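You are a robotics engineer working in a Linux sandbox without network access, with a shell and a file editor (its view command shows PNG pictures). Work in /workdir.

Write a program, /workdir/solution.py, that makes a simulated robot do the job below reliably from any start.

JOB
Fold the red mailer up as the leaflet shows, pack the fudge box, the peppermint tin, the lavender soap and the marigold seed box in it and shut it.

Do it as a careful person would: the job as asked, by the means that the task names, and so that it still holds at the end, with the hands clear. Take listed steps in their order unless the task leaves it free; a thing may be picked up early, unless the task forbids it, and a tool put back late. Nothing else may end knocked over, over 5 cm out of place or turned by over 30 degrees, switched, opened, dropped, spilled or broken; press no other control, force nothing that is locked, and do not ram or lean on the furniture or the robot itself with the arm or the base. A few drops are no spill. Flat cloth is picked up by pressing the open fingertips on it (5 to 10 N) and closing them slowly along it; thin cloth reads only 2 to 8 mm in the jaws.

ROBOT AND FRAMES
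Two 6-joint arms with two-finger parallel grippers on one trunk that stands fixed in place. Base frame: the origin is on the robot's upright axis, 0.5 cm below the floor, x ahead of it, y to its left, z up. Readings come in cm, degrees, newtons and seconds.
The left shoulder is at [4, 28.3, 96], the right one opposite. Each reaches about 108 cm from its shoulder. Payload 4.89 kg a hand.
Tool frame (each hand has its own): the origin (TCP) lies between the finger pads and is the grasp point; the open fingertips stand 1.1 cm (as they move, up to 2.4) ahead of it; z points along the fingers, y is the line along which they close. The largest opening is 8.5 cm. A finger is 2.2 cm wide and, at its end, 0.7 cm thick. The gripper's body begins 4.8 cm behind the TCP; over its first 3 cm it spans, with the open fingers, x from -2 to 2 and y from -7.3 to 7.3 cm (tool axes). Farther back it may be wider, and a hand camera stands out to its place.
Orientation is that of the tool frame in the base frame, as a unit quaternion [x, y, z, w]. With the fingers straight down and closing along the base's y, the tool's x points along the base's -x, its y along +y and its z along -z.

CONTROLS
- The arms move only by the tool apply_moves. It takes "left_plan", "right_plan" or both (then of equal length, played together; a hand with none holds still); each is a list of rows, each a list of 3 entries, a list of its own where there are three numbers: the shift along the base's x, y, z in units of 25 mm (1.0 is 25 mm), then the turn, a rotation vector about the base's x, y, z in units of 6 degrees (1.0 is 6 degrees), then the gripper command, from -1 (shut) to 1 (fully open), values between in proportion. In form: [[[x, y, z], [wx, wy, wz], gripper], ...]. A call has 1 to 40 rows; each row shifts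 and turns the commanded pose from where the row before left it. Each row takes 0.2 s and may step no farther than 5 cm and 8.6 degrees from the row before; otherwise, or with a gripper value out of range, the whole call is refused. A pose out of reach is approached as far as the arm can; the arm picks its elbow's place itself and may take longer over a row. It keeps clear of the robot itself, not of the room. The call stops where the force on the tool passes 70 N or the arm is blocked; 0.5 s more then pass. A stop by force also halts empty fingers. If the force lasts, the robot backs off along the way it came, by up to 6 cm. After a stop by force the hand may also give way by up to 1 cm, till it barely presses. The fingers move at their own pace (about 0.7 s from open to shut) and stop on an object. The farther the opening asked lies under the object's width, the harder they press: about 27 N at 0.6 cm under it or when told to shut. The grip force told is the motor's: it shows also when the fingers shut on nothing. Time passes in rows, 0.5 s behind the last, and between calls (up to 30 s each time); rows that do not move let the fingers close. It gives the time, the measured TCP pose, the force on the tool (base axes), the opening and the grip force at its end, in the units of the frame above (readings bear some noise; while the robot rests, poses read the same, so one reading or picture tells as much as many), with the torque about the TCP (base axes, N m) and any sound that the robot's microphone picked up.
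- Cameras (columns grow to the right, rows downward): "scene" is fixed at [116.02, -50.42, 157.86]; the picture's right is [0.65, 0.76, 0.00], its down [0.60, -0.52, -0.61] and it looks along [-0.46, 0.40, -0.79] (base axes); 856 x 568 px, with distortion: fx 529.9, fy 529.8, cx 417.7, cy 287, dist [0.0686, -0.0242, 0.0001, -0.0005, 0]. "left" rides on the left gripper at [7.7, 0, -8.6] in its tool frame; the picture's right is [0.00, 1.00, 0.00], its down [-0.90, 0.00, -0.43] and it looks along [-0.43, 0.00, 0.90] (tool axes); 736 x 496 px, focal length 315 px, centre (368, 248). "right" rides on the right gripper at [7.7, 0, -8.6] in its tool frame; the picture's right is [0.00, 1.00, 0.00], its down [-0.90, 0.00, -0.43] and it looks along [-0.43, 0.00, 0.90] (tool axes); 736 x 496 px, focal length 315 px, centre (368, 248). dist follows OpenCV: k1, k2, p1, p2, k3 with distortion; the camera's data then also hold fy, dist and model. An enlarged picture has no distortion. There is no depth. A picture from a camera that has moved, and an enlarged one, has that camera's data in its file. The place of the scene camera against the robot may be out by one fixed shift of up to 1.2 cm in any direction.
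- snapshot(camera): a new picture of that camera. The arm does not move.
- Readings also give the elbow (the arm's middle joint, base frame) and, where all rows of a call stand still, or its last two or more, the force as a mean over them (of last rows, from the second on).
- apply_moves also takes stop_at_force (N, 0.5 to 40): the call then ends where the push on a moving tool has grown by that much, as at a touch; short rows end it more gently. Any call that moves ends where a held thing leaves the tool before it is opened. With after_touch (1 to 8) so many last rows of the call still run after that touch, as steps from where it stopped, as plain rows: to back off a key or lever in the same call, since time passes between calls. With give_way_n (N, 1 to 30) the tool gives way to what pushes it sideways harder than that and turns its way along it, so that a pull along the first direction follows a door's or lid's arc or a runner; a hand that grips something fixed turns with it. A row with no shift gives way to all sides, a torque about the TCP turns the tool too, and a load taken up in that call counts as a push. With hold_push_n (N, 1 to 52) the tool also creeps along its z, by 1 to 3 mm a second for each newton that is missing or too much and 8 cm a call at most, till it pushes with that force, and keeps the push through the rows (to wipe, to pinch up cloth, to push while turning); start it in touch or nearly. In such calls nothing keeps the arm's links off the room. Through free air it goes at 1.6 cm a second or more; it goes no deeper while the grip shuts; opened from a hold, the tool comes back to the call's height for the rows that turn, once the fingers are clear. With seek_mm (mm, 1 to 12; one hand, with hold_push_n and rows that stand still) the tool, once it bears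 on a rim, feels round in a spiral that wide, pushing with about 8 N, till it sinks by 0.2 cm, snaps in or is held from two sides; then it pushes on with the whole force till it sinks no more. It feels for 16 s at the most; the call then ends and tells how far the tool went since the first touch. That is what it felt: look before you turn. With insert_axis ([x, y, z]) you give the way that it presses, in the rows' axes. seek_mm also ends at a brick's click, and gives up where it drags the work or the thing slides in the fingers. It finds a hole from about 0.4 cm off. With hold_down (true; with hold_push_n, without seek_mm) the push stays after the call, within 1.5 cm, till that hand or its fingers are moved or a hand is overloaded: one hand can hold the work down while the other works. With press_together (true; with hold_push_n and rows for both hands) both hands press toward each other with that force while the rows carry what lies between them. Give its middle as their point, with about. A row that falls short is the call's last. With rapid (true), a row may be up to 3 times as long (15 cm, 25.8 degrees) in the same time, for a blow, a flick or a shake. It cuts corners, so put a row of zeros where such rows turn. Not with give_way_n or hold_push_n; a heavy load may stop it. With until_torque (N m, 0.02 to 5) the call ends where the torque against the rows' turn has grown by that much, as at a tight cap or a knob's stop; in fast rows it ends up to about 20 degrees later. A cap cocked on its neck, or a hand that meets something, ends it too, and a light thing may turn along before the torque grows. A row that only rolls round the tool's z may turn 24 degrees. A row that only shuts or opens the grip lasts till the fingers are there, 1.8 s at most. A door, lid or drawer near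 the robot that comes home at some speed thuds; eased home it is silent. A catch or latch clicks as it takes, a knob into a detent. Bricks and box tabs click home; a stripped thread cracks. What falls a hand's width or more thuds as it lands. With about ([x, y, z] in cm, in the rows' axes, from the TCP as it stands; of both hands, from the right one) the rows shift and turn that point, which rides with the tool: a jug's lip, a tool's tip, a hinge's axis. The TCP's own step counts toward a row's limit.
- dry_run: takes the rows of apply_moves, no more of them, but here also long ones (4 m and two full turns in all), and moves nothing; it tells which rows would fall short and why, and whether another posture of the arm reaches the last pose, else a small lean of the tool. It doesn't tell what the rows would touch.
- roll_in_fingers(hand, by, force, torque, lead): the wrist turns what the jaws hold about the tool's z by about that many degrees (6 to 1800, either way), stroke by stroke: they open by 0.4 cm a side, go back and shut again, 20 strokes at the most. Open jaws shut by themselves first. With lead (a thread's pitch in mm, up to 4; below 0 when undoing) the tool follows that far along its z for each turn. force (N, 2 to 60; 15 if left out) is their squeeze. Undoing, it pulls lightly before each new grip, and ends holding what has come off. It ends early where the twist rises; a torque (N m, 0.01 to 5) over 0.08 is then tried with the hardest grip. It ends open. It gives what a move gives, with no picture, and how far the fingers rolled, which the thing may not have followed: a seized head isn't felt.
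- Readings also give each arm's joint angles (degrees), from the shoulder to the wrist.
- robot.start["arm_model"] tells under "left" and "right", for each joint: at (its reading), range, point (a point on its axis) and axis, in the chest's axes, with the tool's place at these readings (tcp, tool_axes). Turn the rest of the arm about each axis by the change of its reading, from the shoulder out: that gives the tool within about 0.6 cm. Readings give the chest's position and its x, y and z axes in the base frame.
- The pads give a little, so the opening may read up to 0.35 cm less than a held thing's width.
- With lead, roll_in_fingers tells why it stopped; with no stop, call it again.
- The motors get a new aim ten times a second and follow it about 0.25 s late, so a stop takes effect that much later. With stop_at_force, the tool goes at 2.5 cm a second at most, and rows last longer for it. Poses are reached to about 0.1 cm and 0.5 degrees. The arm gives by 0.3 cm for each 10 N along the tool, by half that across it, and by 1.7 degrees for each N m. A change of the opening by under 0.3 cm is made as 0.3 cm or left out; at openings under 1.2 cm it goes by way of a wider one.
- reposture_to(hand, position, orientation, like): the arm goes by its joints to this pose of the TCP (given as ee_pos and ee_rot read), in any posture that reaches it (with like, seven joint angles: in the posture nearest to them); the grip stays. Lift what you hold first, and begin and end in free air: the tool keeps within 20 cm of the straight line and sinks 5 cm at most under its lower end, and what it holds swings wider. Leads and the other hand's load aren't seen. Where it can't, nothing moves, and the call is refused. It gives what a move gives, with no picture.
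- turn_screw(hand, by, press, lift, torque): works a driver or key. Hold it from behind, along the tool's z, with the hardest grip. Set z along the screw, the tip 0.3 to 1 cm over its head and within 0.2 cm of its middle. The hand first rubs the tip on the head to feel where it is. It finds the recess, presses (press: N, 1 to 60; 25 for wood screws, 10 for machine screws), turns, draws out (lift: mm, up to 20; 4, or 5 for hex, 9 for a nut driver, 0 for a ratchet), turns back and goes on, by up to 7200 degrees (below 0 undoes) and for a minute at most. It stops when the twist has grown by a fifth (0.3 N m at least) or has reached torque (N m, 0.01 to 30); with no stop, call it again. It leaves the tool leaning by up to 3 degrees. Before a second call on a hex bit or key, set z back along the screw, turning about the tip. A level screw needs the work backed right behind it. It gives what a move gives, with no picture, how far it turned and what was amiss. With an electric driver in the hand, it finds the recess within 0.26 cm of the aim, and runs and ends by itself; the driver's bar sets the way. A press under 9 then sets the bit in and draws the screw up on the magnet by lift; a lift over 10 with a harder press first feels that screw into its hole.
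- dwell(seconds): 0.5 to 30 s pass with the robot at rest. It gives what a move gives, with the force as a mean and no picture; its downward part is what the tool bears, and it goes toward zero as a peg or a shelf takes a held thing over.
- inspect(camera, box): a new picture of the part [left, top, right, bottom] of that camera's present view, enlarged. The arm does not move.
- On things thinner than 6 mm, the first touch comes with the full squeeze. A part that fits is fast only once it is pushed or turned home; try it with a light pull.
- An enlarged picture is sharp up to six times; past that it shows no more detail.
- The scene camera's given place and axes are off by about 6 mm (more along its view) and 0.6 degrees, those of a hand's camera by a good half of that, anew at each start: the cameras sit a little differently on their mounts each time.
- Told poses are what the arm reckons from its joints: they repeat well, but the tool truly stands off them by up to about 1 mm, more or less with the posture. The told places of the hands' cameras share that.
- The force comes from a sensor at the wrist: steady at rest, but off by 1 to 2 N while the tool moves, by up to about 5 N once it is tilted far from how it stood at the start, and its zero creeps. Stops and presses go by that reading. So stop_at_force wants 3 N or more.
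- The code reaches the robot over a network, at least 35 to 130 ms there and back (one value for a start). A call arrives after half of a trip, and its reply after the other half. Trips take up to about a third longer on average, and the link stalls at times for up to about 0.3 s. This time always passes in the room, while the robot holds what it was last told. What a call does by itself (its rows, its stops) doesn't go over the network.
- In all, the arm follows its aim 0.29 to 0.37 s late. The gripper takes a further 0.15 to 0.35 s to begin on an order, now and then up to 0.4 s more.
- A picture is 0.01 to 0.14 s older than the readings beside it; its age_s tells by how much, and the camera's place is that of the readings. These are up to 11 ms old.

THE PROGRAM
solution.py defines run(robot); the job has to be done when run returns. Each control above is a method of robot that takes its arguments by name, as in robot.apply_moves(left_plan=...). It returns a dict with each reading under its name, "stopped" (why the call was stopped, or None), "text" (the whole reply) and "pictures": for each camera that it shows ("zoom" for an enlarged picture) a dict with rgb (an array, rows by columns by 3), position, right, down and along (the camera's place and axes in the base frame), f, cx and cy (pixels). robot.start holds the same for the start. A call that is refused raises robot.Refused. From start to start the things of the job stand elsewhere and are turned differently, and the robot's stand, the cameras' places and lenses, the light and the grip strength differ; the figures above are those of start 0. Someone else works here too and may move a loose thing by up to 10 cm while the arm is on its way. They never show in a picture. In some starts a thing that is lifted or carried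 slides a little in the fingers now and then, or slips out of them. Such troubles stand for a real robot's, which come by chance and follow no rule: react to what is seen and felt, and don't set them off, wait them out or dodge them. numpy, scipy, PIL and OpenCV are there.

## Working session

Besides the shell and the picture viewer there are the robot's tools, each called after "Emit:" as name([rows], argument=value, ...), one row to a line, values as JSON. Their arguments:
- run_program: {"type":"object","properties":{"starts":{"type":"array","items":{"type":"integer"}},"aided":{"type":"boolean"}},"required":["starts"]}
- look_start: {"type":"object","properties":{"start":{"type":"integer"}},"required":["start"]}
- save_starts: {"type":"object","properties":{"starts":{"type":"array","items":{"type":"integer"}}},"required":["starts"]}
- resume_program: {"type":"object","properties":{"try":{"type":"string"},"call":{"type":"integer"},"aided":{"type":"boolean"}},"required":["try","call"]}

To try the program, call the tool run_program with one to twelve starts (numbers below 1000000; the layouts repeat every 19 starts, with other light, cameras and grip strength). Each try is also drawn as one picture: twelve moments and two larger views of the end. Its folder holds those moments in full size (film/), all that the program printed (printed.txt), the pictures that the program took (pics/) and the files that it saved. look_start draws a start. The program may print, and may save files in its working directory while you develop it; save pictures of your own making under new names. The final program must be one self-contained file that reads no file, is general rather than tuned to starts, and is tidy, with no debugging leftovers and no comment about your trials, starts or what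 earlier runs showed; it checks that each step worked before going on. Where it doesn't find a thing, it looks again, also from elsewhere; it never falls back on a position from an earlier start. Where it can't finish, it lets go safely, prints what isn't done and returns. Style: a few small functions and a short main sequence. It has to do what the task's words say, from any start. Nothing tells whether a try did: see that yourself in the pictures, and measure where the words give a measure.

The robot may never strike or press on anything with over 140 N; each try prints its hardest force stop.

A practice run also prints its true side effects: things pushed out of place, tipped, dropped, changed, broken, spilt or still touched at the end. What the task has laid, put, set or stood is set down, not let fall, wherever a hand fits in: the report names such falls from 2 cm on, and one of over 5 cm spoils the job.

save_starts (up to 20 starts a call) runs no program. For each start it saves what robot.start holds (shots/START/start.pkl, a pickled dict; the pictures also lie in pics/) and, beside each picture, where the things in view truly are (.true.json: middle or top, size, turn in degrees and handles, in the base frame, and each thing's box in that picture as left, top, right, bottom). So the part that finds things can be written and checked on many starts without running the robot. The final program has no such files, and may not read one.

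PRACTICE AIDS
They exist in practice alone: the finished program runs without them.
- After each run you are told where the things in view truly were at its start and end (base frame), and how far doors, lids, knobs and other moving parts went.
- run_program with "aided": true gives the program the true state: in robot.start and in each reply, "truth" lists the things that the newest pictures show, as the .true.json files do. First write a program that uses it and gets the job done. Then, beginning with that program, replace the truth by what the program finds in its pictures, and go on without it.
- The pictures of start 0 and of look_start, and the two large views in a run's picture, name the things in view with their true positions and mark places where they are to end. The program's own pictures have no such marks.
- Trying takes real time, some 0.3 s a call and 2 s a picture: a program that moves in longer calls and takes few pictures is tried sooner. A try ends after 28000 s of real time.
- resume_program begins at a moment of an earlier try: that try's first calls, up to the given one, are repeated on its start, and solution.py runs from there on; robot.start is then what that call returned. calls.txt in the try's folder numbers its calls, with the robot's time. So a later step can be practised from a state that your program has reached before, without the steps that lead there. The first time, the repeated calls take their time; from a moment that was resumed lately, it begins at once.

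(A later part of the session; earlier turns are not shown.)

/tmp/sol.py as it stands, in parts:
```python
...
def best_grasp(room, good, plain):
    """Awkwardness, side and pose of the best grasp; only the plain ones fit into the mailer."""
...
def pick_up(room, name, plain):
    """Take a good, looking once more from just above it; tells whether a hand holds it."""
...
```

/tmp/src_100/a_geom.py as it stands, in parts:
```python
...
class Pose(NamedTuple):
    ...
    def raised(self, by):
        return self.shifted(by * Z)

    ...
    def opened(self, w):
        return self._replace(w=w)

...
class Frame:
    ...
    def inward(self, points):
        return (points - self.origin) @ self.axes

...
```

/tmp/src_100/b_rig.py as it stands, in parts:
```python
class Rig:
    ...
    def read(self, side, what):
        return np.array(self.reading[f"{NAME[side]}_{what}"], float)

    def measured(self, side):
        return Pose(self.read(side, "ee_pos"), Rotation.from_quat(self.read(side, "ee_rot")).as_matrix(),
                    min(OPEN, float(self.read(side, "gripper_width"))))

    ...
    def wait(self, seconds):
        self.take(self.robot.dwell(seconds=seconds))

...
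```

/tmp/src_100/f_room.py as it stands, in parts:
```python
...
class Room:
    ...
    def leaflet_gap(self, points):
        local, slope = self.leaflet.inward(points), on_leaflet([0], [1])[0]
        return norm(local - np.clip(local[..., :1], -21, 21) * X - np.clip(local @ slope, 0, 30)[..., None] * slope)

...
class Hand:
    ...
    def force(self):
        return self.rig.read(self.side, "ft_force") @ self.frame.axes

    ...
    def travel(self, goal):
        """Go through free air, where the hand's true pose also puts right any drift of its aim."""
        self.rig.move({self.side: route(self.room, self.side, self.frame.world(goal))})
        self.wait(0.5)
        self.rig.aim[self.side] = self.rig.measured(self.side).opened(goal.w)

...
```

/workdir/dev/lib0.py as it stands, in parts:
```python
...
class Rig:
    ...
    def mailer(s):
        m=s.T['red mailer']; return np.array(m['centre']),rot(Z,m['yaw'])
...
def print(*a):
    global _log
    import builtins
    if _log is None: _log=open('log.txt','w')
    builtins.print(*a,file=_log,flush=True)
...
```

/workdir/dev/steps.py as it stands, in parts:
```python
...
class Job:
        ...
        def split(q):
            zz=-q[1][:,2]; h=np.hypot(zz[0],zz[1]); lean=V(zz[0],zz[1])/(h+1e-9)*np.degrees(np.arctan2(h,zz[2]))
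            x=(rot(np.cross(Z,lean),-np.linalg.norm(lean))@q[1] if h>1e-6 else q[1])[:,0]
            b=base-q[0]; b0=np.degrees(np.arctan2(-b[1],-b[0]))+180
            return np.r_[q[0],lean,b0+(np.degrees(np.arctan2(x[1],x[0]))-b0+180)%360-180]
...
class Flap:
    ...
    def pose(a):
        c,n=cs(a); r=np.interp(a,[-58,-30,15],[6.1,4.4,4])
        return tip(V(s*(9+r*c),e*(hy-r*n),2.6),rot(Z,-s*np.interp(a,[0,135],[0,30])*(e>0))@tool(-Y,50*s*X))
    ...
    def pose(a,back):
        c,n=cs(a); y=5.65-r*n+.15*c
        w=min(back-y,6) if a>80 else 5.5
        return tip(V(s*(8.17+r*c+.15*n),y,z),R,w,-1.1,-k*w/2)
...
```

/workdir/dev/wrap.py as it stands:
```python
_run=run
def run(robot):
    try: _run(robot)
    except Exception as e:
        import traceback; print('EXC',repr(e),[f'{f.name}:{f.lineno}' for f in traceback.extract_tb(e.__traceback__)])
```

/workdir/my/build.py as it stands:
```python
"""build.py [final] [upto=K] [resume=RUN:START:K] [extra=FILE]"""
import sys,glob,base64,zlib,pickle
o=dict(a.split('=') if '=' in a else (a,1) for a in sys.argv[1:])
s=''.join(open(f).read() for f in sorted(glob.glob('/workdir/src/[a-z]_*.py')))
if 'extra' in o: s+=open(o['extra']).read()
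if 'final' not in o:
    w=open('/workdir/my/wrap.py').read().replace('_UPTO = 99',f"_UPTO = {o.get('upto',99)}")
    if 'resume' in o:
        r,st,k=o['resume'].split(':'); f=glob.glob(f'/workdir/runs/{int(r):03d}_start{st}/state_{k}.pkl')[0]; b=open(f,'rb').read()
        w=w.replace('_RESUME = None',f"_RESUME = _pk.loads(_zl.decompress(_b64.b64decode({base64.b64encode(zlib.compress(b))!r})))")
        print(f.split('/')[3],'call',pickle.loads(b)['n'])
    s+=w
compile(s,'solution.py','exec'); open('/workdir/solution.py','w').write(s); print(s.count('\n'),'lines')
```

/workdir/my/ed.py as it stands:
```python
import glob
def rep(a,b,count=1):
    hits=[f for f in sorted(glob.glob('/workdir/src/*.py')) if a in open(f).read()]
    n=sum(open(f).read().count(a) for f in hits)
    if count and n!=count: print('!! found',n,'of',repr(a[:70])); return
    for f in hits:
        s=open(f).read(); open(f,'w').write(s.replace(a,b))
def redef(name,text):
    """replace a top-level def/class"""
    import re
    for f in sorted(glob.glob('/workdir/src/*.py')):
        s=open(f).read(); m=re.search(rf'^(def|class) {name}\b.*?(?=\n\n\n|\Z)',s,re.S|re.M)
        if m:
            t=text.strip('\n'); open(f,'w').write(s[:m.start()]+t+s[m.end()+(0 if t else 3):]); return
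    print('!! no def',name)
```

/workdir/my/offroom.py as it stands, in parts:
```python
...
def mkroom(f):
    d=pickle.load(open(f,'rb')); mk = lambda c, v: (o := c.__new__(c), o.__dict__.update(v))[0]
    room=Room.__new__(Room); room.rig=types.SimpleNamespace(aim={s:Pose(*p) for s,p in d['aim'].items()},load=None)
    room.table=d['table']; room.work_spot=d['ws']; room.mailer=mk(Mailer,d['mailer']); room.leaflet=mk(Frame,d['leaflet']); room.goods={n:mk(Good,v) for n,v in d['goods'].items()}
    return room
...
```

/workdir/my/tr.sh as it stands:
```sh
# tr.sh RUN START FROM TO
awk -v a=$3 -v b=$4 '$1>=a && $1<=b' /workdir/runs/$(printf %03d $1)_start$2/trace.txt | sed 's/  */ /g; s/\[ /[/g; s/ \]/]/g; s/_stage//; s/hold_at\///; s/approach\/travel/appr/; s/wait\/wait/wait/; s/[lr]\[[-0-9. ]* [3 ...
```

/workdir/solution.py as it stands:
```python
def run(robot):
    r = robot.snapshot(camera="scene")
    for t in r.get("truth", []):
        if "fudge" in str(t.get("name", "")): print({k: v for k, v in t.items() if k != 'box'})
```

```bash
cd /workdir; cat > /tmp/x1.py <<'E'

_sd = set_down
def set_down(room, frame, path, leeway=1.5):
    side, good, grasp_pose = room.rig.load
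    if good.name != "peppermint tin":
        return _sd(room, frame, path, leeway)
    hand = room.hand(side, frame)
    path = [pose.opened(hand.aim.w) for pose in path]
    hand.travel(path[0])
    hand.go(*path[1:-2], path[-1].raised(2.6), step=0.7)
    for k in range(22):
        hand.go(hand.aim.raised(-0.1), step=0.1)
        print(k, hand.aim.p.round(2), hand.measured.p.round(2), hand.force.round(1), hand.measured.w, hand.grip)
        if hand.force[2] > 27: break
    hand.go(hand.aim.raised(3))
    raise SystemError
E
python3 my/build.py resume=100:272:12 extra=/tmp/x1.py
```

```text
100_start272 call 621
2004 lines
```

Emit:
resume_program(try="100_start272", call=621, aided=true)

```text
start 272: the program ran to its end; ended at 1412 s after 140 calls; force stops 0; side effects: gift fudge broken; gift mints is still touched; picture: runs/104_start272/film.png
truly, at the start (base frame, cm): red mailer middle [70.0, -5.0, 75.1], turned -19.0 degrees; fudge box middle [45.5, 1.7, 75.9], turned 76.0 degrees; red mailer inside top [70.1, -4.7, 75.2], turned -19.0 degrees; peppermint tin middle [39.9, -15.2, 75.8], turned -154.0 degrees; lavender soap middle [97.3, -1.5, 76.0], turned -21.0 degrees; marigold seed box middle [94.3, 13.2, 75.9], turned 13.0 degrees; mailer leaflet middle [72.7, 34.2, 88.2], turned 4.0 degrees; red mailer left lid wing middle [65.6, 14.9, 75.1], turned to 0.0 degrees (shut 90.0, open 0.0); red mailer left back ear middle [61.9, 6.8, 75.1], turned to 0.0 degrees (shut 90.0, open 0.0); red mailer front wall middle [67.2, -13.3, 75.1], turned to 0.0 degrees (shut 90.0, open 0.0); red mailer left inner wall middle [51.6, 1.2, 75.1], turned to 0.0 degrees (shut 90.0, open 0.0); red mailer left wall top middle [54.8, 0.1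, 75.1], turned to 0.0 degrees (shut 90.0, open 0.0); red mailer lid middle [75.6, 11.5, 75.1], turned to -0.0 degrees (shut 90.0, open 0.0); red mailer tuck flap middle [78.2, 19.3, 75.1], turned to -0.0 degrees (shut 90.0, open 0.0); red mailer right front ear middle [78.1, -16.9, 75.1], turned to -0.0 degrees (shut 90.0, open 0.0); red mailer left outer wall middle [58.1, -1.0, 75.1], turned to -0.0 degrees (shut 90.0, open 0.0)
truly, at the end (base frame, cm): red mailer middle [60.1, -1.9, 75.1], turned -50.0 degrees; fudge box middle [58.8, 1.0, 76.2], turned -140.0 degrees; red mailer inside top [60.4, -1.7, 75.2], turned -50.0 degrees; peppermint tin middle [58.4, 0.8, 80.2], turned -141.0 degrees; lavender soap middle [97.3, -1.5, 76.0], turned -21.0 degrees; marigold seed box middle [32.0, 5.2, 75.9], turned -55.0 degrees; red mailer left wall top middle [54.3, 5.0, 81.4], turned to 92.6 degrees (shut 90.0, open 0.0); red mailer left inner wall middle [54.6, 4.7, 78.3], turned to 86.7 degrees (shut 90.0, open 0.0); red mailer front wall middle [55.8, -5.6, 78.2], turned to 89.9 degrees (shut 90.0, open 0.0); red mailer back wall middle [64.4, 1.7, 78.3], turned to 90.7 degrees (shut 90.0, open 0.0); red mailer left outer wall middle [54.1, 5.2, 78.3], turned to 89.6 degrees (shut 90.0, open 0.0); red mailer left lid wing middle [57.0, 6.3, 86.8], turned to 88.6 degrees (shut 90.0, open 0.0); red mailer lid middle [64.1, 1.5, 86.9], turned to 3.0 degrees (shut 90.0, open 0.0); red mailer right wall top middle [65.9, -8.8, 81.4], turned to 91.4 degrees (shut 90.0, open 0.0); red mailer right inner wall middle [65.7, -8.5, 78.3], turned to 88.0 degrees (shut 90.0, open 0.0); red mailer right lid wing middle [67.5, -6.2, 86.8], turned to 93.8 degrees (shut 90.0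, open 0.0)
truly, parts that move: red mailer left lid wing turns from 90 (shut) to 0 (open) degrees: 0 at the start, 0 to 88.6 on the way, 88.6 at the end; red mailer left back ear turns from 90 (shut) to 0 (open) degrees: 0 at the start, 0 to 0 on the way, 0 at the end; red mailer front wall turns from 90 (shut) to 0 (open) degrees: 0 at the start, 0 to 89.9 on the way, 89.9 at the end; red mailer left inner wall turns from 90 (shut) to 0 (open) degrees: 0 at the start, 0 to 86.7 on the way, 86.7 at the end; red mailer left wall top turns from 90 (shut) to 0 (open) degrees: 0 at the start, 0 to 92.6 on the way, 92.6 at the end; red mailer lid turns from 90 (shut) to 0 (open) degrees: -0 at the start, -0 to 3.6 on the way, 3 at the end; red mailer tuck flap turns from 90 (shut) to 0 (open) degrees: -0 at the start, -0 to 30.4 on the way, 30.4 at the end; red mailer right front ear turns from 90 (shut) to 0 (open) degrees: -0 at the start, -0 to -0 on the way, -0 at the end
0 [-2.8 -0.3  6.1] [-2.8 -0.3  6.1] [ 0.2 -0.1  0.4] 4.0 17.2
1 [-2.8 -0.3  6. ] [-2.8 -0.3  6. ] [1.  0.4 0.1] 4.0 17.0
2 [-2.8 -0.3  5.9] [-2.8 -0.3  5.9] [0.9 0.8 0.1] 4.0 16.6
3 [-2.8 -0.3  5.8] [-2.8 -0.3  5.8] [ 0.2  0.7 -0.3] 4.0 16.2
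4 [-2.8 -0.3  5.7] [-2.8 -0.3  5.7] [0.8 0.8 0.1] 4.0 16.8
5 [-2.8 -0.3  5.6] [-2.8 -0.3  5.6] [0.9 0.2 0.1] 4.0 16.6
6 [-2.8 -0.3  5.5] [-2.8 -0.3  5.5] [ 0.6 -0.1  1.4] 4.0 16.1
7 [-2.8 -0.3  5.4] [-2.8 -0.3  5.5] [0.7 0.2 1. ] 4.0 16.6
8 [-2.8 -0.3  5.3] [-2.8 -0.4  5.3] [1.  0.1 2. ] 4.03 16.8
9 [-2.8 -0.3  5.2] [-2.8 -0.4  5.3] [ 0.9 -1.1  4. ] 4.03 16.6
10 [-2.8 -0.3  5.1] [-2.8 -0.3  5.3] [ 0.9 -4.5  9.5] 4.03 17.0
11 [-2.8 -0.3  5. ] [-2.8 -0.4  5.3] [0.4 0.5 6.9] 4.03 17.0
12 [-2.8 -0.3  4.9] [-2.8 -0.4  5.2] [ 0.6 -4.9 12.8] 4.03 17.2
13 [-2.8 -0.3  4.8] [-2.7 -0.4  5.2] [ 1.3 -3.1  9.6] 4.03 17.6
14 [-2.8 -0.3  4.7] [-2.8 -0.4  5.1] [ 0.9 -2.5 10.8] 4.09 17.5
15 [-2.8 -0.3  4.6] [-2.7 -0.3  5.1] [ 1.  -2.6 10.9] 4.09 18.1
16 [-2.8 -0.3  4.5] [-2.7 -0.3  5.1] [-0.2 -2.8 14.4] 4.09 17.9
17 [-2.8 -0.3  4.4] [-2.7 -0.3  5.1] [ 0.5 -2.8 15.4] 4.09 17.5
18 [-2.8 -0.3  4.3] [-2.7 -0.3  5.1] [ 0.3 -0.9 16.9] 4.09 18.3
19 [-2.8 -0.3  4.2] [-2.7 -0.3  5. ] [ 0.2 -1.2 18.4] 4.09 18.5
20 [-2.8 -0.3  4.1] [-2.7 -0.2  5. ] [ 0.5 -1.4 19. ] 4.12 18.2
21 [-2.8 -0.3  4. ] [-2.7 -0.2  4.9] [ 0.4  0.5 20. ] 4.12 18.4
```

```bash
cd /workdir; sh my/tr.sh 104 272 621 720 | grep -E 'g[0-9]' | cut -c1-110 | grep -v holds/ | head -20; python3 my/build.py resume=100:272:12 upto=12
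```

```text
658 squeeze_lightly/wait l[-32.6 -3.8 3.] F[1 0 0] w4.12 g1 e[1 53 0] 1 
663 pick_up/squeeze_lightly l[-32.6 -3.8 3.] F[1 0 0] w4.09 g1 e[1 53 0] 1 
664 squeeze_lightly/wait l[-32.6 -3.8 3.] F[1 0 0] w4.09 g1 e[1 53 0] 1 
685 pick_up/squeeze_lightly l[-32.6 -3.8 2.9] F[1 0 -1] w3.63 g1 e[1 53 0] 1 
686 squeeze_lightly/wait l[-32.6 -3.8 2.9] F[1 0 -1] w3.63 g1 e[1 53 0] 1 
688 pick_up/squeeze_lightly l[-32.6 -3.8 3.] F[1 0 -1] w3.6 g1 e[1 53 0] 1 
689 squeeze_lightly/wait l[-32.6 -3.8 3.] F[1 0 -1] w3.6 g1 e[1 53 0] 1 
694 pick_up/squeeze_lightly l[-32.6 -3.8 3.] F[1 0 -1] w3.56 g2 e[1 53 0] 1 
695 squeeze_lightly/wait l[-32.6 -3.8 3.] F[1 0 -1] w3.56 g2 e[1 53 0] 1 
700 pick_up/squeeze_lightly l[-32.6 -3.8 3.] F[0 0 0] w3.56 g2 e[1 53 0] 1 
701 squeeze_lightly/wait l[-32.6 -3.8 3.] F[1 0 -1] w3.56 g2 e[1 53 0] 1 
702 pack/pick_up l[-32.6 -3.8 4.5] F[1 0 -1] w3.56 g2 e[1 53 0] 1 
703 pack/travel l[-2.8 -9.4 11.6] F[0 -1 -1] w3.56 g2 e[1 53 0] 1 
704 travel/wait l[-2.8 -9.4 11.6] F[1 -1 -1] w3.56 g2 e[1 53 0] 1 
708 set_down/travel l[-2.8 -9.4 11.7] F[0 -1 -1] w3.56 g2 e[1 -1 0] 0 riw=88
709 travel/wait l[-2.8 -9.4 11.7] F[0 -1 -1] w3.56 g2 e[1 -1 0] 0 
710 set_down/set_down l[-2.7 -0.5 6.2] F[0 -1 -1] w3.56 g2 e[1 -1 0] 0 
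711 set_down/set_down l[-2.7 -0.3 3.3] F[0 -1 -1] w3.63 g3 e[1 -1 0] 0 
100_start272 call 621
1988 lines
```

Emit:
resume_program(try="100_start272", call=621, aided=true)

```text
start 272: the program ran to its end; ended at 1190 s after 2 calls; force stops 0; side effects: none; picture: runs/105_start272/film.png
truly, at the start (base frame, cm): red mailer middle [70.0, -5.0, 75.1], turned -19.0 degrees; fudge box middle [45.5, 1.7, 75.9], turned 76.0 degrees; red mailer inside top [70.1, -4.7, 75.2], turned -19.0 degrees; peppermint tin middle [39.9, -15.2, 75.8], turned -154.0 degrees; lavender soap middle [97.3, -1.5, 76.0], turned -21.0 degrees; marigold seed box middle [94.3, 13.2, 75.9], turned 13.0 degrees; mailer leaflet middle [72.7, 34.2, 88.2], turned 4.0 degrees; red mailer left lid wing middle [65.6, 14.9, 75.1], turned to 0.0 degrees (shut 90.0, open 0.0); red mailer left back ear middle [61.9, 6.8, 75.1], turned to 0.0 degrees (shut 90.0, open 0.0); red mailer front wall middle [67.2, -13.3, 75.1], turned to 0.0 degrees (shut 90.0, open 0.0); red mailer left inner wall middle [51.6, 1.2, 75.1], turned to 0.0 degrees (shut 90.0, open 0.0); red mailer left wall top middle [54.8, 0.1, 75.1], turned to 0.0 degrees (shut 90.0, open 0.0); red mailer lid middle [75.6, 11.5, 75.1], turned to -0.0 degrees (shut 90.0, open 0.0); red mailer tuck flap middle [78.2, 19.3, 75.1], turned to -0.0 degrees (shut 90.0, open 0.0); red mailer right front ear middle [78.1, -16.9, 75.1], turned to -0.0 degrees (shut 90.0, open 0.0); red mailer left outer wall middle [58.1, -1.0, 75.1], turned to -0.0 degrees (shut 90.0, open 0.0)
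truly, at the end (base frame, cm): red mailer middle [60.1, -1.9, 75.1], turned -50.0 degrees; fudge box middle [32.1, 17.3, 75.9], turned 65.0 degrees; red mailer inside top [60.4, -1.7, 75.2], turned -50.0 degrees; peppermint tin middle [39.9, -15.2, 75.8], turned -154.0 degrees; lavender soap middle [97.3, -1.5, 76.0], turned -21.0 degrees; marigold seed box middle [32.0, 5.2, 75.9], turned -55.0 degrees; mailer leaflet middle [72.7, 34.2, 88.2], turned 4.0 degrees; black piano key middle [56.6, 59.6, 76.3], turned -84.0 degrees; note d piano key middle [53.5, 64.7, 75.7], turned -84.0 degrees
truly, parts that move: red mailer left lid wing turns from 90 (shut) to 0 (open) degrees: 0 at the start, 0 to 0 on the way, 0 at the end; red mailer left back ear turns from 90 (shut) to 0 (open) degrees: 0 at the start, 0 to 0 on the way, 0 at the end; red mailer front wall turns from 90 (shut) to 0 (open) degrees: 0 at the start, 0 to 0 on the way, 0 at the end; red mailer left inner wall turns from 90 (shut) to 0 (open) degrees: 0 at the start, 0 to 0 on the way, 0 at the end; red mailer left wall top turns from 90 (shut) to 0 (open) degrees: 0 at the start, 0 to 0 on the way, 0 at the end; red mailer lid turns from 90 (shut) to 0 (open) degrees: -0 at the start, -0 to -0 on the way, -0 at the end; red mailer tuck flap turns from 90 (shut) to 0 (open) degrees: -0 at the start, -0 to -0 on the way, -0 at the end; red mailer right front ear turns from 90 (shut) to 0 (open) degrees: -0 at the start, -0 to -0 on the way, -0 at the end
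```

```bash
cd /workdir; sh my/tr.sh 104 272 621 702 | sed 's/ e\[.*//; s/pick_up\/squeeze_lightly/sq/; s/squeeze_lightly\/wait/w/; s/l\[.*\] w/w/' | tr '\n' ';'; grep sight runs/104_start272/log.txt; cat my/sq.py | head -30
```

```text
624 look_closely/travel w8.53;625 travel/wait w8.53;627 pick_up/travel w8.53;628 travel/wait w8.53;629 pack/pick_up w6.73;630 sq w4.8;631 w w4.8;632 sq w6.73;633 sq w4.71;634 w w4.71;635 sq w6.73;636 sq w4.59;637 w w4.59;638 sq w6.73;639 sq w4.53;640 w w4.53;641 sq w6.73;642 sq w4.53;643 w w4.53;644 sq w6.73;645 sq w4.53;646 w w4.53;647 sq w6.73;648 sq w4.4;649 w w4.4;650 sq w6.73;651 sq w4.31;652 w w4.31;653 sq w6.73;654 sq w4.19;655 w w4.19;656 sq w6.73;657 sq w4.12;658 w w4.12 g1;659 holds/wait w4.12;660 holds/wait w4.12 g1;661 holds/wait w4.12;662 sq w6.73;663 sq w4.09 g1;664 w w4.09 g1;665 holds/wait w4.09 g1;666 holds/wait w4.09 g1;667 holds/wait w4.09 g2;668 sq w6.67;669 sq w4.03;670 sq w4.03;671 w w4.03;672 sq w6.73;673 sq w4.0;674 w w4.0;675 sq w6.73;676 sq w3.91;677 w w3.91;678 sq w6.73;679 sq w3.81;680 w w3.81;681 sq w6.73;682 sq w3.72;683 w w3.72;684 sq w6.73;685 sq w3.63 g1;686 w w3.63 g1;687 sq w6.76;688 sq w3.6 g1;689 w w3.6 g1;690 holds/wait w3.6 g1;691 holds/wait w3.6 g1;692 holds/wait w3.6 g1;693 sq w6.67;694 sq w3.56 g2;695 w w3.56 g2;696 holds/wait w3.56 g2;697 holds/wait w3.56 g2;698 holds/wait w3.56 g2;699 sq w6.63;700 sq w3.56 g2;701 w w3.56 g2;702 pack/pick_up w3.56 g2;  sight p1 fudge True [32.1 17.1] 65 e[2. 1.] 0 ds[-0.2 -0.1 -0.1] tilt0
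  sight p6 peppe True [ 40.  -15.2] 26 e[-1. -0.] 0 ds[-0.6 -0.1  0.2] tilt0
import glob,re,sys,os
for d in sorted(glob.glob('runs/'+sys.argv[1]+'_start*')):
    if not os.path.exists(d+'/trace.txt') or not open(d+'/log.txt').read().startswith('#0'): continue
    C=[l.split() for l in open(d+'/calls.txt')]; snap=[int(c[0]) for c in C if c[-1]=='snapshot']
    L=open(d+'/log.txt').read(); ev=[(snap[int(p)-1],n) for p,n in re.findall(r'sight p(\d+) (\w)',L) if int(p)<=len(snap)]
    cr=[int(x) for x in re.findall(r'(\d+) \S+ heard: crack',L)]
    sl=[int(x) for x in re.findall(r'STOP (\d+) \S*(?:pack|move_aside)\S* stopped.*left',L)]
    T=[l for l in open(d+'/trace.txt')]; out=[]
    sh=max([int(x) for l in T[:14] for x in re.findall(r'g(\d+)',l)],default=0)
    for a,b in zip(T,T[1:]):
        if 'squeeze' in a.split()[1] and 'squeeze' not in b.split()[1]:
            n=int(a.split()[0]); nm=[e[1] for e in ev if e[0]<n][-1]; g=re.findall(r'w([\d.]+) g(\d+)',a)
            out.append(f"{nm}{g[0][1] if g else '-'}"+('C' if any(n-30<c<n+8 for c in cr) else '')+('S' if any(n<c<n+10 for c in sl) else ''))
    if out: print(d[5:].replace('start',''),f'shut{sh}',*out)
```

```bash
cd /workdir; grep -n -iE 'crack|heard|STOP' runs/104_start272/log.txt runs/100_start272/log.txt | cut -c1-220; grep -l crack runs/0[6-9]*/log.txt runs/1*/log.txt; grep -n "def _wrap\|heard\|trace" my/wrap.py | head
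```

```text
runs/104_start272/log.txt:3:  STOP 669 pack/pick_up/squeeze_lightly stopped in row 1 (left hand): the held thing left the tool; 
runs/104_start272/log.txt:4:   669 pack/pick_up/squeeze_lightly heard: crack
runs/100_start272/log.txt:60:   495 roll_stage/seat_tabs heard: click, click
runs/100_start272/log.txt:64:   534 roll_stage/seat_tabs heard: click, click
runs/100_start272/log.txt:84:   682 pack/set_down heard: crack
runs/100_start272/log.txt:92:  STOP 727 pack/move_aside/set_down/travel stopped in row 5 (left hand): the held thing left the tool; 
runs/100_start272/log.txt
runs/104_start272/log.txt
3:import pickle as _pk, traceback as _tb, builtins as _bi, time as _tm, base64 as _b64, zlib as _zl
26:                if l.startswith('heard'): _log('  ', s.n, _where(), l[:60])
28:                with open('trace.txt', 'a') as o:
73:        except Trouble as e: _log('  TROUBLE', _P.n, e, [f.name for f in _tb.extract_tb(e.__traceback__)][1:]); raise
98:    except Exception as e: _log('EXC', repr(e), [f'{f.name}:{f.lineno}' for f in _tb.extract_tb(e.__traceback__)])
```

```bash
cd /workdir; grep -n "^OPEN" src/*.py; cat > /tmp/x2.py <<'E'

def squeeze_firmly(hand, width):
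    wide = hand.aim
    def trial(ask, n=3):
        hand.go(wide.opened(ask)); hand.wait(1)
        g, w = [], []
        for _ in range(n):
            hand.wait(0.5); g.append(float(hand.grip)); w.append(hand.measured.w)
        hand.go(wide)
        return np.mean(w), np.mean(g)
    ask = round(width + 0.6, 1)
    while trial(ask, 1)[1] < 8: ask -= 0.1
    out = []
    hard = 0
    for a in np.arange(ask + 0.3, ask - 0.1, -0.0125):
        w, g = trial(a)
        out.append(f"{a:.3f}:{w:.2f}/{g:.1f}")
        hard += g > 8
        if hard > 2: break
    print(hand.side, *out)
    raise SystemError

_st = stages
def stages():
    for k, s in enumerate(_st()):
        yield (s[0], partial(pack, name="peppermint tin", s=1), {}) if k == 12 else s
E
python3 my/build.py resume=100:272:12 extra=/tmp/x2.py
```

```text
src/a_geom.py:23:OPEN = 8.5
100_start272 call 621
2014 lines
```

Emit:
resume_program(try="100_start272", call=621, aided=true)

```text
start 272: the program ran to its end; ended at 1411 s after 160 calls; force stops 0; side effects: none; picture: runs/106_start272/film.png
truly, at the start (base frame, cm): red mailer middle [70.0, -5.0, 75.1], turned -19.0 degrees; fudge box middle [45.5, 1.7, 75.9], turned 76.0 degrees; red mailer inside top [70.1, -4.7, 75.2], turned -19.0 degrees; peppermint tin middle [39.9, -15.2, 75.8], turned -154.0 degrees; lavender soap middle [97.3, -1.5, 76.0], turned -21.0 degrees; marigold seed box middle [94.3, 13.2, 75.9], turned 13.0 degrees; mailer leaflet middle [72.7, 34.2, 88.2], turned 4.0 degrees; red mailer left lid wing middle [65.6, 14.9, 75.1], turned to 0.0 degrees (shut 90.0, open 0.0); red mailer left back ear middle [61.9, 6.8, 75.1], turned to 0.0 degrees (shut 90.0, open 0.0); red mailer front wall middle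 [67.2, -13.3, 75.1], turned to 0.0 degrees (shut 90.0, open 0.0); red mailer left inner wall middle [51.6, 1.2, 75.1], turned to 0.0 degrees (shut 90.0, open 0.0); red mailer left wall top middle [54.8, 0.1, 75.1], turned to 0.0 degrees (shut 90.0, open 0.0); red mailer lid middle [75.6, 11.5, 75.1], turned to -0.0 degrees (shut 90.0, open 0.0); red mailer tuck flap middle [78.2, 19.3, 75.1], turned to -0.0 degrees (shut 90.0, open 0.0); red mailer right front ear middle [78.1, -16.9, 75.1], turned to -0.0 degrees (shut 90.0, open 0.0); red mailer left outer wall middle [58.1, -1.0, 75.1], turned to -0.0 degrees (shut 90.0, open 0.0)
truly, at the end (base frame, cm): red mailer middle [60.1, -1.9, 75.1], turned -50.0 degrees; fudge box middle [32.1, 17.3, 75.9], turned 65.0 degrees; peppermint tin middle [39.9, -15.2, 75.8], turned -154.0 degrees; lavender soap middle [97.3, -1.5, 76.0], turned -21.0 degrees; marigold seed box middle [32.0, 5.2, 75.9], turned -55.0 degrees; red mailer front wall middle [55.8, -5.6, 78.2], turned to 89.9 degrees (shut 90.0, open 0.0); red mailer left outer wall middle [54.1, 5.2, 78.3], turned to 89.6 degrees (shut 90.0, open 0.0); red mailer left wall top middle [54.3, 5.0, 81.4], turned to 92.6 degrees (shut 90.0, open 0.0); red mailer right outer wall middle [66.2, -9.1, 78.3], turned to 89.6 degrees (shut 90.0, open 0.0); red mailer right wall top middle [65.9, -8.8, 81.4], turned to 91.4 degrees (shut 90.0, open 0.0); red mailer left lid wing middle [56.9, 6.2, 86.7], turned to 88.6 degrees (shut 90.0, open 0.0); red mailer back wall middle [64.4, 1.7, 78.3], turned to 91.1 degrees (shut 90.0, open 0.0); red mailer right lid wing middle [67.4, -6.3, 86.7], turned to 93.8 degrees (shut 90.0, open 0.0); red mailer lid middle [64.0,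 1.4, 86.9], turned to 3.6 degrees (shut 90.0, open 0.0); red mailer tuck flap middle [62.5, 0.1, 94.6], turned to 29.0 degrees (shut 90.0, open 0.0); mailer leaflet middle [72.7, 34.2, 88.2], turned 4.0 degrees
truly, parts that move: red mailer left lid wing turns from 90 (shut) to 0 (open) degrees: 0 at the start, 0 to 88.6 on the way, 88.6 at the end; red mailer left back ear turns from 90 (shut) to 0 (open) degrees: 0 at the start, 0 to 0 on the way, 0 at the end; red mailer front wall turns from 90 (shut) to 0 (open) degrees: 0 at the start, 0 to 89.9 on the way, 89.9 at the end; red mailer left inner wall turns from 90 (shut) to 0 (open) degrees: 0 at the start, 0 to 86.7 on the way, 86.7 at the end; red mailer left wall top turns from 90 (shut) to 0 (open) degrees: 0 at the start, 0 to 92.6 on the way, 92.6 at the end; red mailer lid turns from 90 (shut) to 0 (open) degrees: -0 at the start, -0 to 3.6 on the way, 3.6 at the end; red mailer tuck flap turns from 90 (shut) to 0 (open) degrees: -0 at the start, -0 to 29 on the way, 29 at the end; red mailer right front ear turns from 90 (shut) to 0 (open) degrees: -0 at the start, -0 to -0 on the way, -0 at the end
1 4.100:4.12/0.0 4.088:4.12/0.0 4.075:4.12/0.0 4.063:4.03/0.0 4.050:4.03/0.1 4.038:4.03/0.1 4.025:4.03/0.1 4.013:4.03/0.0 4.000:4.03/0.0 3.987:4.03/0.0 3.975:4.03/0.1 3.962:4.00/1.9 3.950:4.00/0.3 3.937:4.00/2.4 3.925:4.00/2.7 3.912:4.00/2.8 3.900:4.00/2.8 3.887:4.00/28.0 3.875:4.00/28.3 3.862:4.00/18.3
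```

```bash
cd /workdir; cat > /tmp/x2.py <<'E'

def _trials(hand, asks):
    wide = hand.aim
    for ask in asks:
        out = []
        for _ in range(7):
            hand.go(wide.opened(ask)); g0 = float(hand.grip); hand.wait(1)
            g, w = [], []
            for _ in range(3):
                g.append(float(hand.grip)); w.append(hand.measured.w); hand.wait(0.5)
            hand.go(wide)
            out.append(f"{np.mean(w):.2f}/{g0:.0f}/{np.mean(g):.1f}")
        print(hand.side, ask, *out)
    hand.go(wide.raised(8))
    raise KeyError

def squeeze_firmly(hand, width): _trials(hand, [3.965, 3.95, 3.935, 3.92])
def squeeze_lightly(hand, width): _trials(hand, [4.12, 4.08, 4.06, 4.05, 4.04])

def _probe(room):
    for name in ("peppermint tin", "fudge box"):
        with suppress(KeyError): pick_up(room, name, True)
    raise SystemError

_st = stages
def stages():
    for k, s in enumerate(_st()):
        yield (s[0], _probe, {}) if k == 12 else s
E
python3 my/build.py resume=100:272:12 extra=/tmp/x2.py
```

```text
100_start272 call 621
2016 lines
```

Emit:
resume_program(try="100_start272", call=621, aided=true)

```text
start 272: the program ran to its end; ended at 1726 s after 394 calls; force stops 0; side effects: none; picture: runs/107_start272/film.png
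truly, at the start (base frame, cm): red mailer middle [70.0, -5.0, 75.1], turned -19.0 degrees; fudge box middle [45.5, 1.7, 75.9], turned 76.0 degrees; red mailer inside top [70.1, -4.7, 75.2], turned -19.0 degrees; peppermint tin middle [39.9, -15.2, 75.8], turned -154.0 degrees; lavender soap middle [97.3, -1.5, 76.0], turned -21.0 degrees; marigold seed box middle [94.3, 13.2, 75.9], turned 13.0 degrees; mailer leaflet middle [72.7, 34.2, 88.2], turned 4.0 degrees; red mailer left lid wing middle [65.6, 14.9, 75.1], turned to 0.0 degrees (shut 90.0, open 0.0); red mailer left back ear middle [61.9, 6.8, 75.1], turned to 0.0 degrees (shut 90.0, open 0.0); red mailer front wall middle [67.2, -13.3, 75.1], turned to 0.0 degrees (shut 90.0, open 0.0); red mailer left inner wall middle [51.6, 1.2, 75.1], turned to 0.0 degrees (shut 90.0, open 0.0); red mailer left wall top middle [54.8, 0.1, 75.1], turned to 0.0 degrees (shut 90.0, open 0.0); red mailer lid middle [75.6, 11.5, 75.1], turned to -0.0 degrees (shut 90.0, open 0.0); red mailer tuck flap middle [78.2, 19.3, 75.1], turned to -0.0 degrees (shut 90.0, open 0.0); red mailer right front ear middle [78.1, -16.9, 75.1], turned to -0.0 degrees (shut 90.0, open 0.0); red mailer left outer wall middle [58.1, -1.0, 75.1], turned to -0.0 degrees (shut 90.0, open 0.0)
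truly, at the end (base frame, cm): red mailer middle [60.1, -1.9, 75.1], turned -50.0 degrees; fudge box middle [32.1, 17.3, 75.9], turned 65.0 degrees; peppermint tin middle [39.9, -15.2, 75.8], turned -154.0 degrees; lavender soap middle [97.3, -1.5, 76.0], turned -21.0 degrees; marigold seed box middle [32.0, 5.2, 75.9], turned -55.0 degrees; red mailer left wall top middle [54.3, 5.0, 81.4], turned to 92.6 degrees (shut 90.0, open 0.0); red mailer left outer wall middle [54.1, 5.2, 78.3], turned to 89.6 degrees (shut 90.0, open 0.0); red mailer left lid wing middle [56.9, 6.2, 86.7], turned to 88.6 degrees (shut 90.0, open 0.0); red mailer front wall middle [55.8, -5.6, 78.2], turned to 89.9 degrees (shut 90.0, open 0.0); red mailer lid middle [64.0, 1.4, 86.9], turned to 3.6 degrees (shut 90.0, open 0.0); red mailer tuck flap middle [62.5, 0.1, 94.6], turned to 29.0 degrees (shut 90.0, open 0.0); red mailer back wall middle [64.4, 1.7, 78.3], turned to 91.1 degrees (shut 90.0, open 0.0); mailer leaflet middle [72.7, 34.2, 88.2], turned 4.0 degrees; black piano key middle [56.6, 59.6, 76.3], turned -84.0 degrees; red mailer right lid wing middle [67.4, -6.3, 86.7], turned to 93.8 degrees (shut 90.0, open 0.0); red mailer right wall top middle [65.9, -8.8, 81.4], turned to 91.4 degrees (shut 90.0, open 0.0)
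truly, parts that move: red mailer left lid wing turns from 90 (shut) to 0 (open) degrees: 0 at the start, 0 to 88.6 on the way, 88.6 at the end; red mailer left back ear turns from 90 (shut) to 0 (open) degrees: 0 at the start, 0 to 0 on the way, 0 at the end; red mailer front wall turns from 90 (shut) to 0 (open) degrees: 0 at the start, 0 to 89.9 on the way, 89.9 at the end; red mailer left inner wall turns from 90 (shut) to 0 (open) degrees: 0 at the start, 0 to 86.7 on the way, 86.7 at the end; red mailer left wall top turns from 90 (shut) to 0 (open) degrees: 0 at the start, 0 to 92.6 on the way, 92.6 at the end; red mailer lid turns from 90 (shut) to 0 (open) degrees: -0 at the start, -0 to 3.6 on the way, 3.6 at the end; red mailer tuck flap turns from 90 (shut) to 0 (open) degrees: -0 at the start, -0 to 29 on the way, 29 at the end; red mailer right front ear turns from 90 (shut) to 0 (open) degrees: -0 at the start, -0 to -0 on the way, -0 at the end
1 3.965 4.00/2/2.0 4.00/0/0.7 4.00/0/0.2 4.00/0/0.0 4.00/0/0.0 4.00/0/0.1 4.00/0/0.1
1 3.95 4.00/2/2.3 4.00/0/0.6 4.00/1/0.1 4.00/2/2.4 4.00/0/0.4 4.00/0/0.1 4.00/2/2.2
1 3.935 4.00/3/2.6 4.00/0/0.4 4.00/2/2.5 4.00/2/2.6 4.00/0/0.4 4.00/2/2.6 4.00/3/2.5
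1 3.92 4.00/3/2.7 4.00/3/2.7 4.00/2/2.9 4.00/2/3.0 4.00/3/2.7 4.00/3/2.8 4.00/3/2.9
1 4.12 4.12/0/0.5 4.15/1/0.4 4.15/0/0.2 4.15/0/0.1 4.15/0/0.1 4.15/0/0.0 4.15/0/0.1
1 4.08 4.09/1/1.1 4.12/1/0.8 4.15/1/0.8 4.15/0/0.1 4.09/1/1.6 4.12/1/0.9 4.15/0/0.5
1 4.06 4.09/1/1.3 4.12/1/1.0 4.15/1/0.5 4.09/1/0.7 4.12/1/0.8 4.15/1/0.7 4.09/1/1.5
1 4.05 4.12/1/0.6 4.09/1/1.6 4.12/1/0.9 4.15/1/0.8 4.09/1/1.0 4.12/1/1.0 4.09/2/1.5
1 4.04 4.12/1/1.1 4.09/2/1.8 4.12/1/0.9 4.13/1/0.9 4.09/1/1.1 4.12/1/0.9 4.09/1/1.2
```

```bash
cd /workdir; (python3 my/sq.py '0[5-9]?'; python3 my/sq.py 100) 2>&1 | cut -d' ' -f3- | tr ' ' '\n' | sed -E 's/^([pl])[0-9]+/\1/' | sort | uniq -c | tr '\n' ';' | tr -s ' '; echo; (python3 my/sq.py '0[7-9]?'; python3 my/sq.py 100) | awk '{s=""; for(i=3;i<=NF;i++) if ($i ~ /^[fm]/) s=s" "$i; print $2, s}' | sort | tr '\n' ';'
```

```text
 6 f-; 6 f1; 1 f10; 2 f13; 49 f2; 39 f3; 21 f4; 2 f4S; 8 f5; 1 f5C; 5 f6; 4 f7; 2 f8; 1 f9C; 138 l; 1 l-; 6 lS; 5 m-; 1 m-C; 4 m1; 54 m2; 43 m3; 28 m4; 2 m4S; 15 m5; 5 m6; 1 m6C; 1 m6S; 1 m7; 3 m8; 2 m9; 151 p; 4 p-; 1 pC; 7 pS;
shut17  f2 f2 m1;shut18  f2 f2 m2 m1;shut20  f2 m2 m2;shut22  f2 f2 m2;shut22  f2 m1 m2 f1 m2;shut22  f2 m2;shut23  f2 f2 f2 m2 m2;shut24  f2 f2 m2 m2;shut24  f2 m3 f2;shut26  f2 m- f2 m2;shut30  f2 m2;shut30  f5 f3 m2 m2;shut31  f2 m2 f2 m2;shut31  f2 m2 m2;shut33  f- f2 m2 m3;shut33  f3 f2 f- f3 m1 m3;shut34  m3 f2 m3;shut35  f3 m3 m2;shut37  f2 m4 m3 f3 m3;shut39  f3 f3 m2 m2;shut39  m2 f2 m2;shut40  f2 m3 m2;shut42  f3 m2 m4;shut42  f4 m2 m2;shut47  f3 m3 m4;shut48  f2;shut49  f3 f3 m3 m3;shut50  f4 m4;shut55  f3 f3 m4;shut57  f4 f3 f3 m3 m4;shut58  f3 f3 m3;shut58  m3 f1 m3;shut61  f2 f2 m3 m3;shut61  f2 f4 m3;shut63  m5 f5 m5;shut64 ;shut64  f4 m3 m4;shut65  f3 f3 m3 m2;shut68  f3 m2 m2;shut70  m3 m5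 f4 m3;shut71  f4 m5 m3;shut72  f- f5 m4 m3;shut72  m4 f1 m3;shut73 ;shut74  f4 m3;shut78  f4 m4 m4 f4 m5;shut81  f4 f5 m3 m4;shut81  f6 f3 f5 m4 m5;shut82  f1 m5;shut85  f4 f2 m2 m3;shut85  f4 m4 m5;
```

```bash
cd /workdir; python3 - <<'E'
import sys; sys.path.insert(0,'my')
from ed import *
import inspect
print(inspect.getsource(rep)); print(inspect.getsource(redef))
E
cat my/offroom.py; grep -n "def shortfall" -A4 src/*.py; grep -n "work_spot" src/*.py; grep -n "place\|^#\|sight" runs/100_start265/log.txt | head -24 | cut -c1-110
```

```text
def rep(a,b,count=1):
    hits=[f for f in sorted(glob.glob('/workdir/src/*.py')) if a in open(f).read()]
    n=sum(open(f).read().count(a) for f in hits)
    if count and n!=count: print('!! found',n,'of',repr(a[:70])); return
    for f in hits:
        s=open(f).read(); open(f,'w').write(s.replace(a,b))

def redef(name,text):
    """replace a top-level def/class"""
    import re
    for f in sorted(glob.glob('/workdir/src/*.py')):
        s=open(f).read(); m=re.search(rf'^(def|class) {name}\b.*?(?=\n\n\n|\Z)',s,re.S|re.M)
        if m:
            t=text.strip('\n'); open(f,'w').write(s[:m.start()]+t+s[m.end()+(0 if t else 3):]); return
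    print('!! no def',name)

import sys,pickle,types,json; sys.path.insert(0,'/workdir')
from solution import *
np.set_printoptions(precision=1,suppress=True,linewidth=200)
def mkroom(f):
    d=pickle.load(open(f,'rb')); mk = lambda c, v: (o := c.__new__(c), o.__dict__.update(v))[0]
    room=Room.__new__(Room); room.rig=types.SimpleNamespace(aim={s:Pose(*p) for s,p in d['aim'].items()},load=None)
    room.table=d['table']; room.work_spot=d['ws']; room.mailer=mk(Mailer,d['mailer']); room.leaflet=mk(Frame,d['leaflet']); room.goods={n:mk(Good,v) for n,v in d['goods'].items()}
    return room
def load(f):
    j=json.load(open(f+'.json')); j['rgb']=cv2.imread(f+'.png')[...,::-1].copy()
    return View(f.split('_')[-1],j,np.zeros(6),{s:lookout(s,-30,60,105,15) for s in SIDES})
def gaps(room,side,way):
    P=stacked(way); c,r,sp=arm_balls(side,P); gap=room.leaflet_gap(c)-r; k=np.unravel_index(gap.argmin(),gap.shape)
    return round(float(gap.min()),1),int(k[1]),round(float(sp.min()),1)
src/a_geom.py:68:def shortfall(margin):
src/a_geom.py-69-    """Cost of the margins that are below zero."""
src/a_geom.py-70-    return np.minimum(margin, 0) ** 2
src/a_geom.py-71-
src/a_geom.py-72-
src/f_room.py:13:        self.mailer = self.leaflet = self.table = self.work_spot = None
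src/h_goods.py:163:    cost += 3 * shortfall(gap - 9) + shortfall(gap - 14) / 8 + shortfall(norm(spots - room.work_spot) - 31) / 8
src/j_fold.py:25:        room.work_spot = best_place(room, back_needs(-1))[1].origin
1:#0 finding the things call 0 t=0
3:  sight p6 fudge True [ 35.1 -15. ] 347 e[ 0. -0.] 1 ds[-0.3 -0.4 -0.6] tilt0
4:  sight p6 peppe True [44.9 -0.1] 0 e[-2.  8.] 1 ds[ 0.1 -0.  -0.2] tilt0
5:  sight p6 laven True [ 92.5 -58.3] 133 e[-2. -1.] -2 ds[-0.3 -0.3 -0.3] tilt0
6:  sight p6 marig True [ 90.  -36.6] 39 e[ 3. -1.] -1 ds[0.1 0.  0.1] tilt0
7:#1 the front wall call 17 t=33
8:  place 17 [ 53.6 -25.8] -50
9:  place 17 [ 57.6 -19.8] -110
10:  place 17 [ 45.6 -23.8] -56
11:  place 17 [ 53.6 -25.8] -50
12:  sight p7 fudge True [ 34.7 -14.8] 168 e[-4.  2.] -0 ds[-0.6 -0.3 -0. ] tilt0
13:  sight p8 marig True [ 90.  -36.6] 38 e[ 3. -1.] -0 ds[-0.4 -0.2  0.1] tilt0
18:  place 5 [ 53.8 -26.2] -50
24:#2 the back wall call 209 t=358
25:  place 8 [ 46.  -23.7] -55
26:  place 8 [ 44.  -23.7] -55
27:  place 8 [ 46.  -23.7] -55
36:#3 the left ears call 263 t=453
37:  place 7 [60.2  0.3] -61
38:  sight p53 peppe True [44.8  0.6] 2 e[-1.  1.] -1 ds[-0.4 -0.1 -0. ] tilt0
39:  sight p54 fudge True [54.3  9.3] 46 e[ 0. -0.] -0 ds[-0.3 -0.2  0. ] tilt0
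43:#4 the right ears call 387 t=678
44:  place 2 [58.2 -1.8] -61
45:  sight p61 fudge False [70.  12.9] 156 e[0. 0.] -1 ds[-0.3 -0.2  0. ] tilt0
```

```bash
cd /workdir; python3 my/build.py final; sed -n 15,32p src/j_fold.py; cat > /tmp/a.py <<'E'
exec(open('/workdir/my/offroom.py').read())
import glob
room=mkroom('runs/100_start265/state_4.pkl'); g=room.goods['fudge box']
print(room.mailer.inward(g.origin), room.mailer.angles, best_grasp(room,g,False)[:2], room.leaflet_gap(g.origin))
for k in (1,12):
  out=[]
  for f in sorted(glob.glob(f'runs/100_*/state_{k}.pkl')+glob.glob(f'runs/097_*/state_{k}.pkl')):
    room=mkroom(f); out.append(f.split('/')[1][9:]+':'+','.join(f"{best_grasp(room,g,False)[0]:.0f}" for g in room.goods.values()))
  print(k,*out)
E
python3 /tmp/a.py
```

```text
1889 lines
    poses = Rehearsal(side, *strokes).poses
    distinct = {(*np.round(pose.backed(24).p / 3), *np.round(4 * pose.R[:, 0])): pose for pose in poses}
    return side, list(distinct.values()), hold


def front_stage(room):
    angle = room.mailer.angles.get("front", 0)
    needs = min((Needs([work(s, floor_press(-s), fold_front)], (vec(0, 12),), (vec(3.5 * s, -13),)) for s in SIDES),
                key=lambda needs: best_place(room, needs)[0])
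    if angle < 12:
        room.work_spot = best_place(room, back_needs(-1))[1].origin
        push_blank(room, needs)
        calibrate(room)
    s, _, press = needs.work[0]
    room.hand(-s).press(press)
    fold_front(room.hand(s), angle)
    room.mailer.angles.update({("front ear", k): EARS_BENT_OUT for k in SIDES})
    room.hand(-s).release()
[-6.4 14.7  0. ] {('front ear', 1): -33, ('front ear', -1): np.int64(84), 'front': np.int64(90), 'back': np.int64(78), ('back ear', 1): -33, ('back ear', -1): np.int64(84)} (np.float64(38.04821284628795), -1) 8.808795463243367
1 203:0,0,0,0 206:0,0,0,0 210:0,0,1,31 230:0,0,0,0 231:0,0,0,0 233:0,0,0,8 234:1,0,0,0 235:0,0,0,0 236:0,0,0,0 238:0,0,1,1 239:0,0,0,0 240:0,0,0,2 243:0,0,8,0 246:0,0,0,0 256:0,0,0,0 259:0,0,0,0 261:0,0,0,0 262:0,0,8,0 265:0,0,0,0 268:0,0,0,0 269:0,0,0,0 272:1,0,0,0 275:0,0,0,0 278:0,0,0,0
12 203:0,0,0,0 206:0,0,0,0 210:0,1,26,0 230:0,0,0,0 231:0,0,0,0 233:0,3,0,0 234:0,0,0,0 235:0,0,0,0 236:0,0,0,0 238:1,0,0,0 239:0,0,0,0 240:0,0,2,0 243:0,3,0,0 246:0,0,0,0 256:0,0,0,0 259:0,0,0,0 261:0,0,0,0 262:0,3,0,0 268:0,0,0,0 269:0,0,0,0 272:0,0,0,0 275:0,0,0,0 278:0,0,0,0
```

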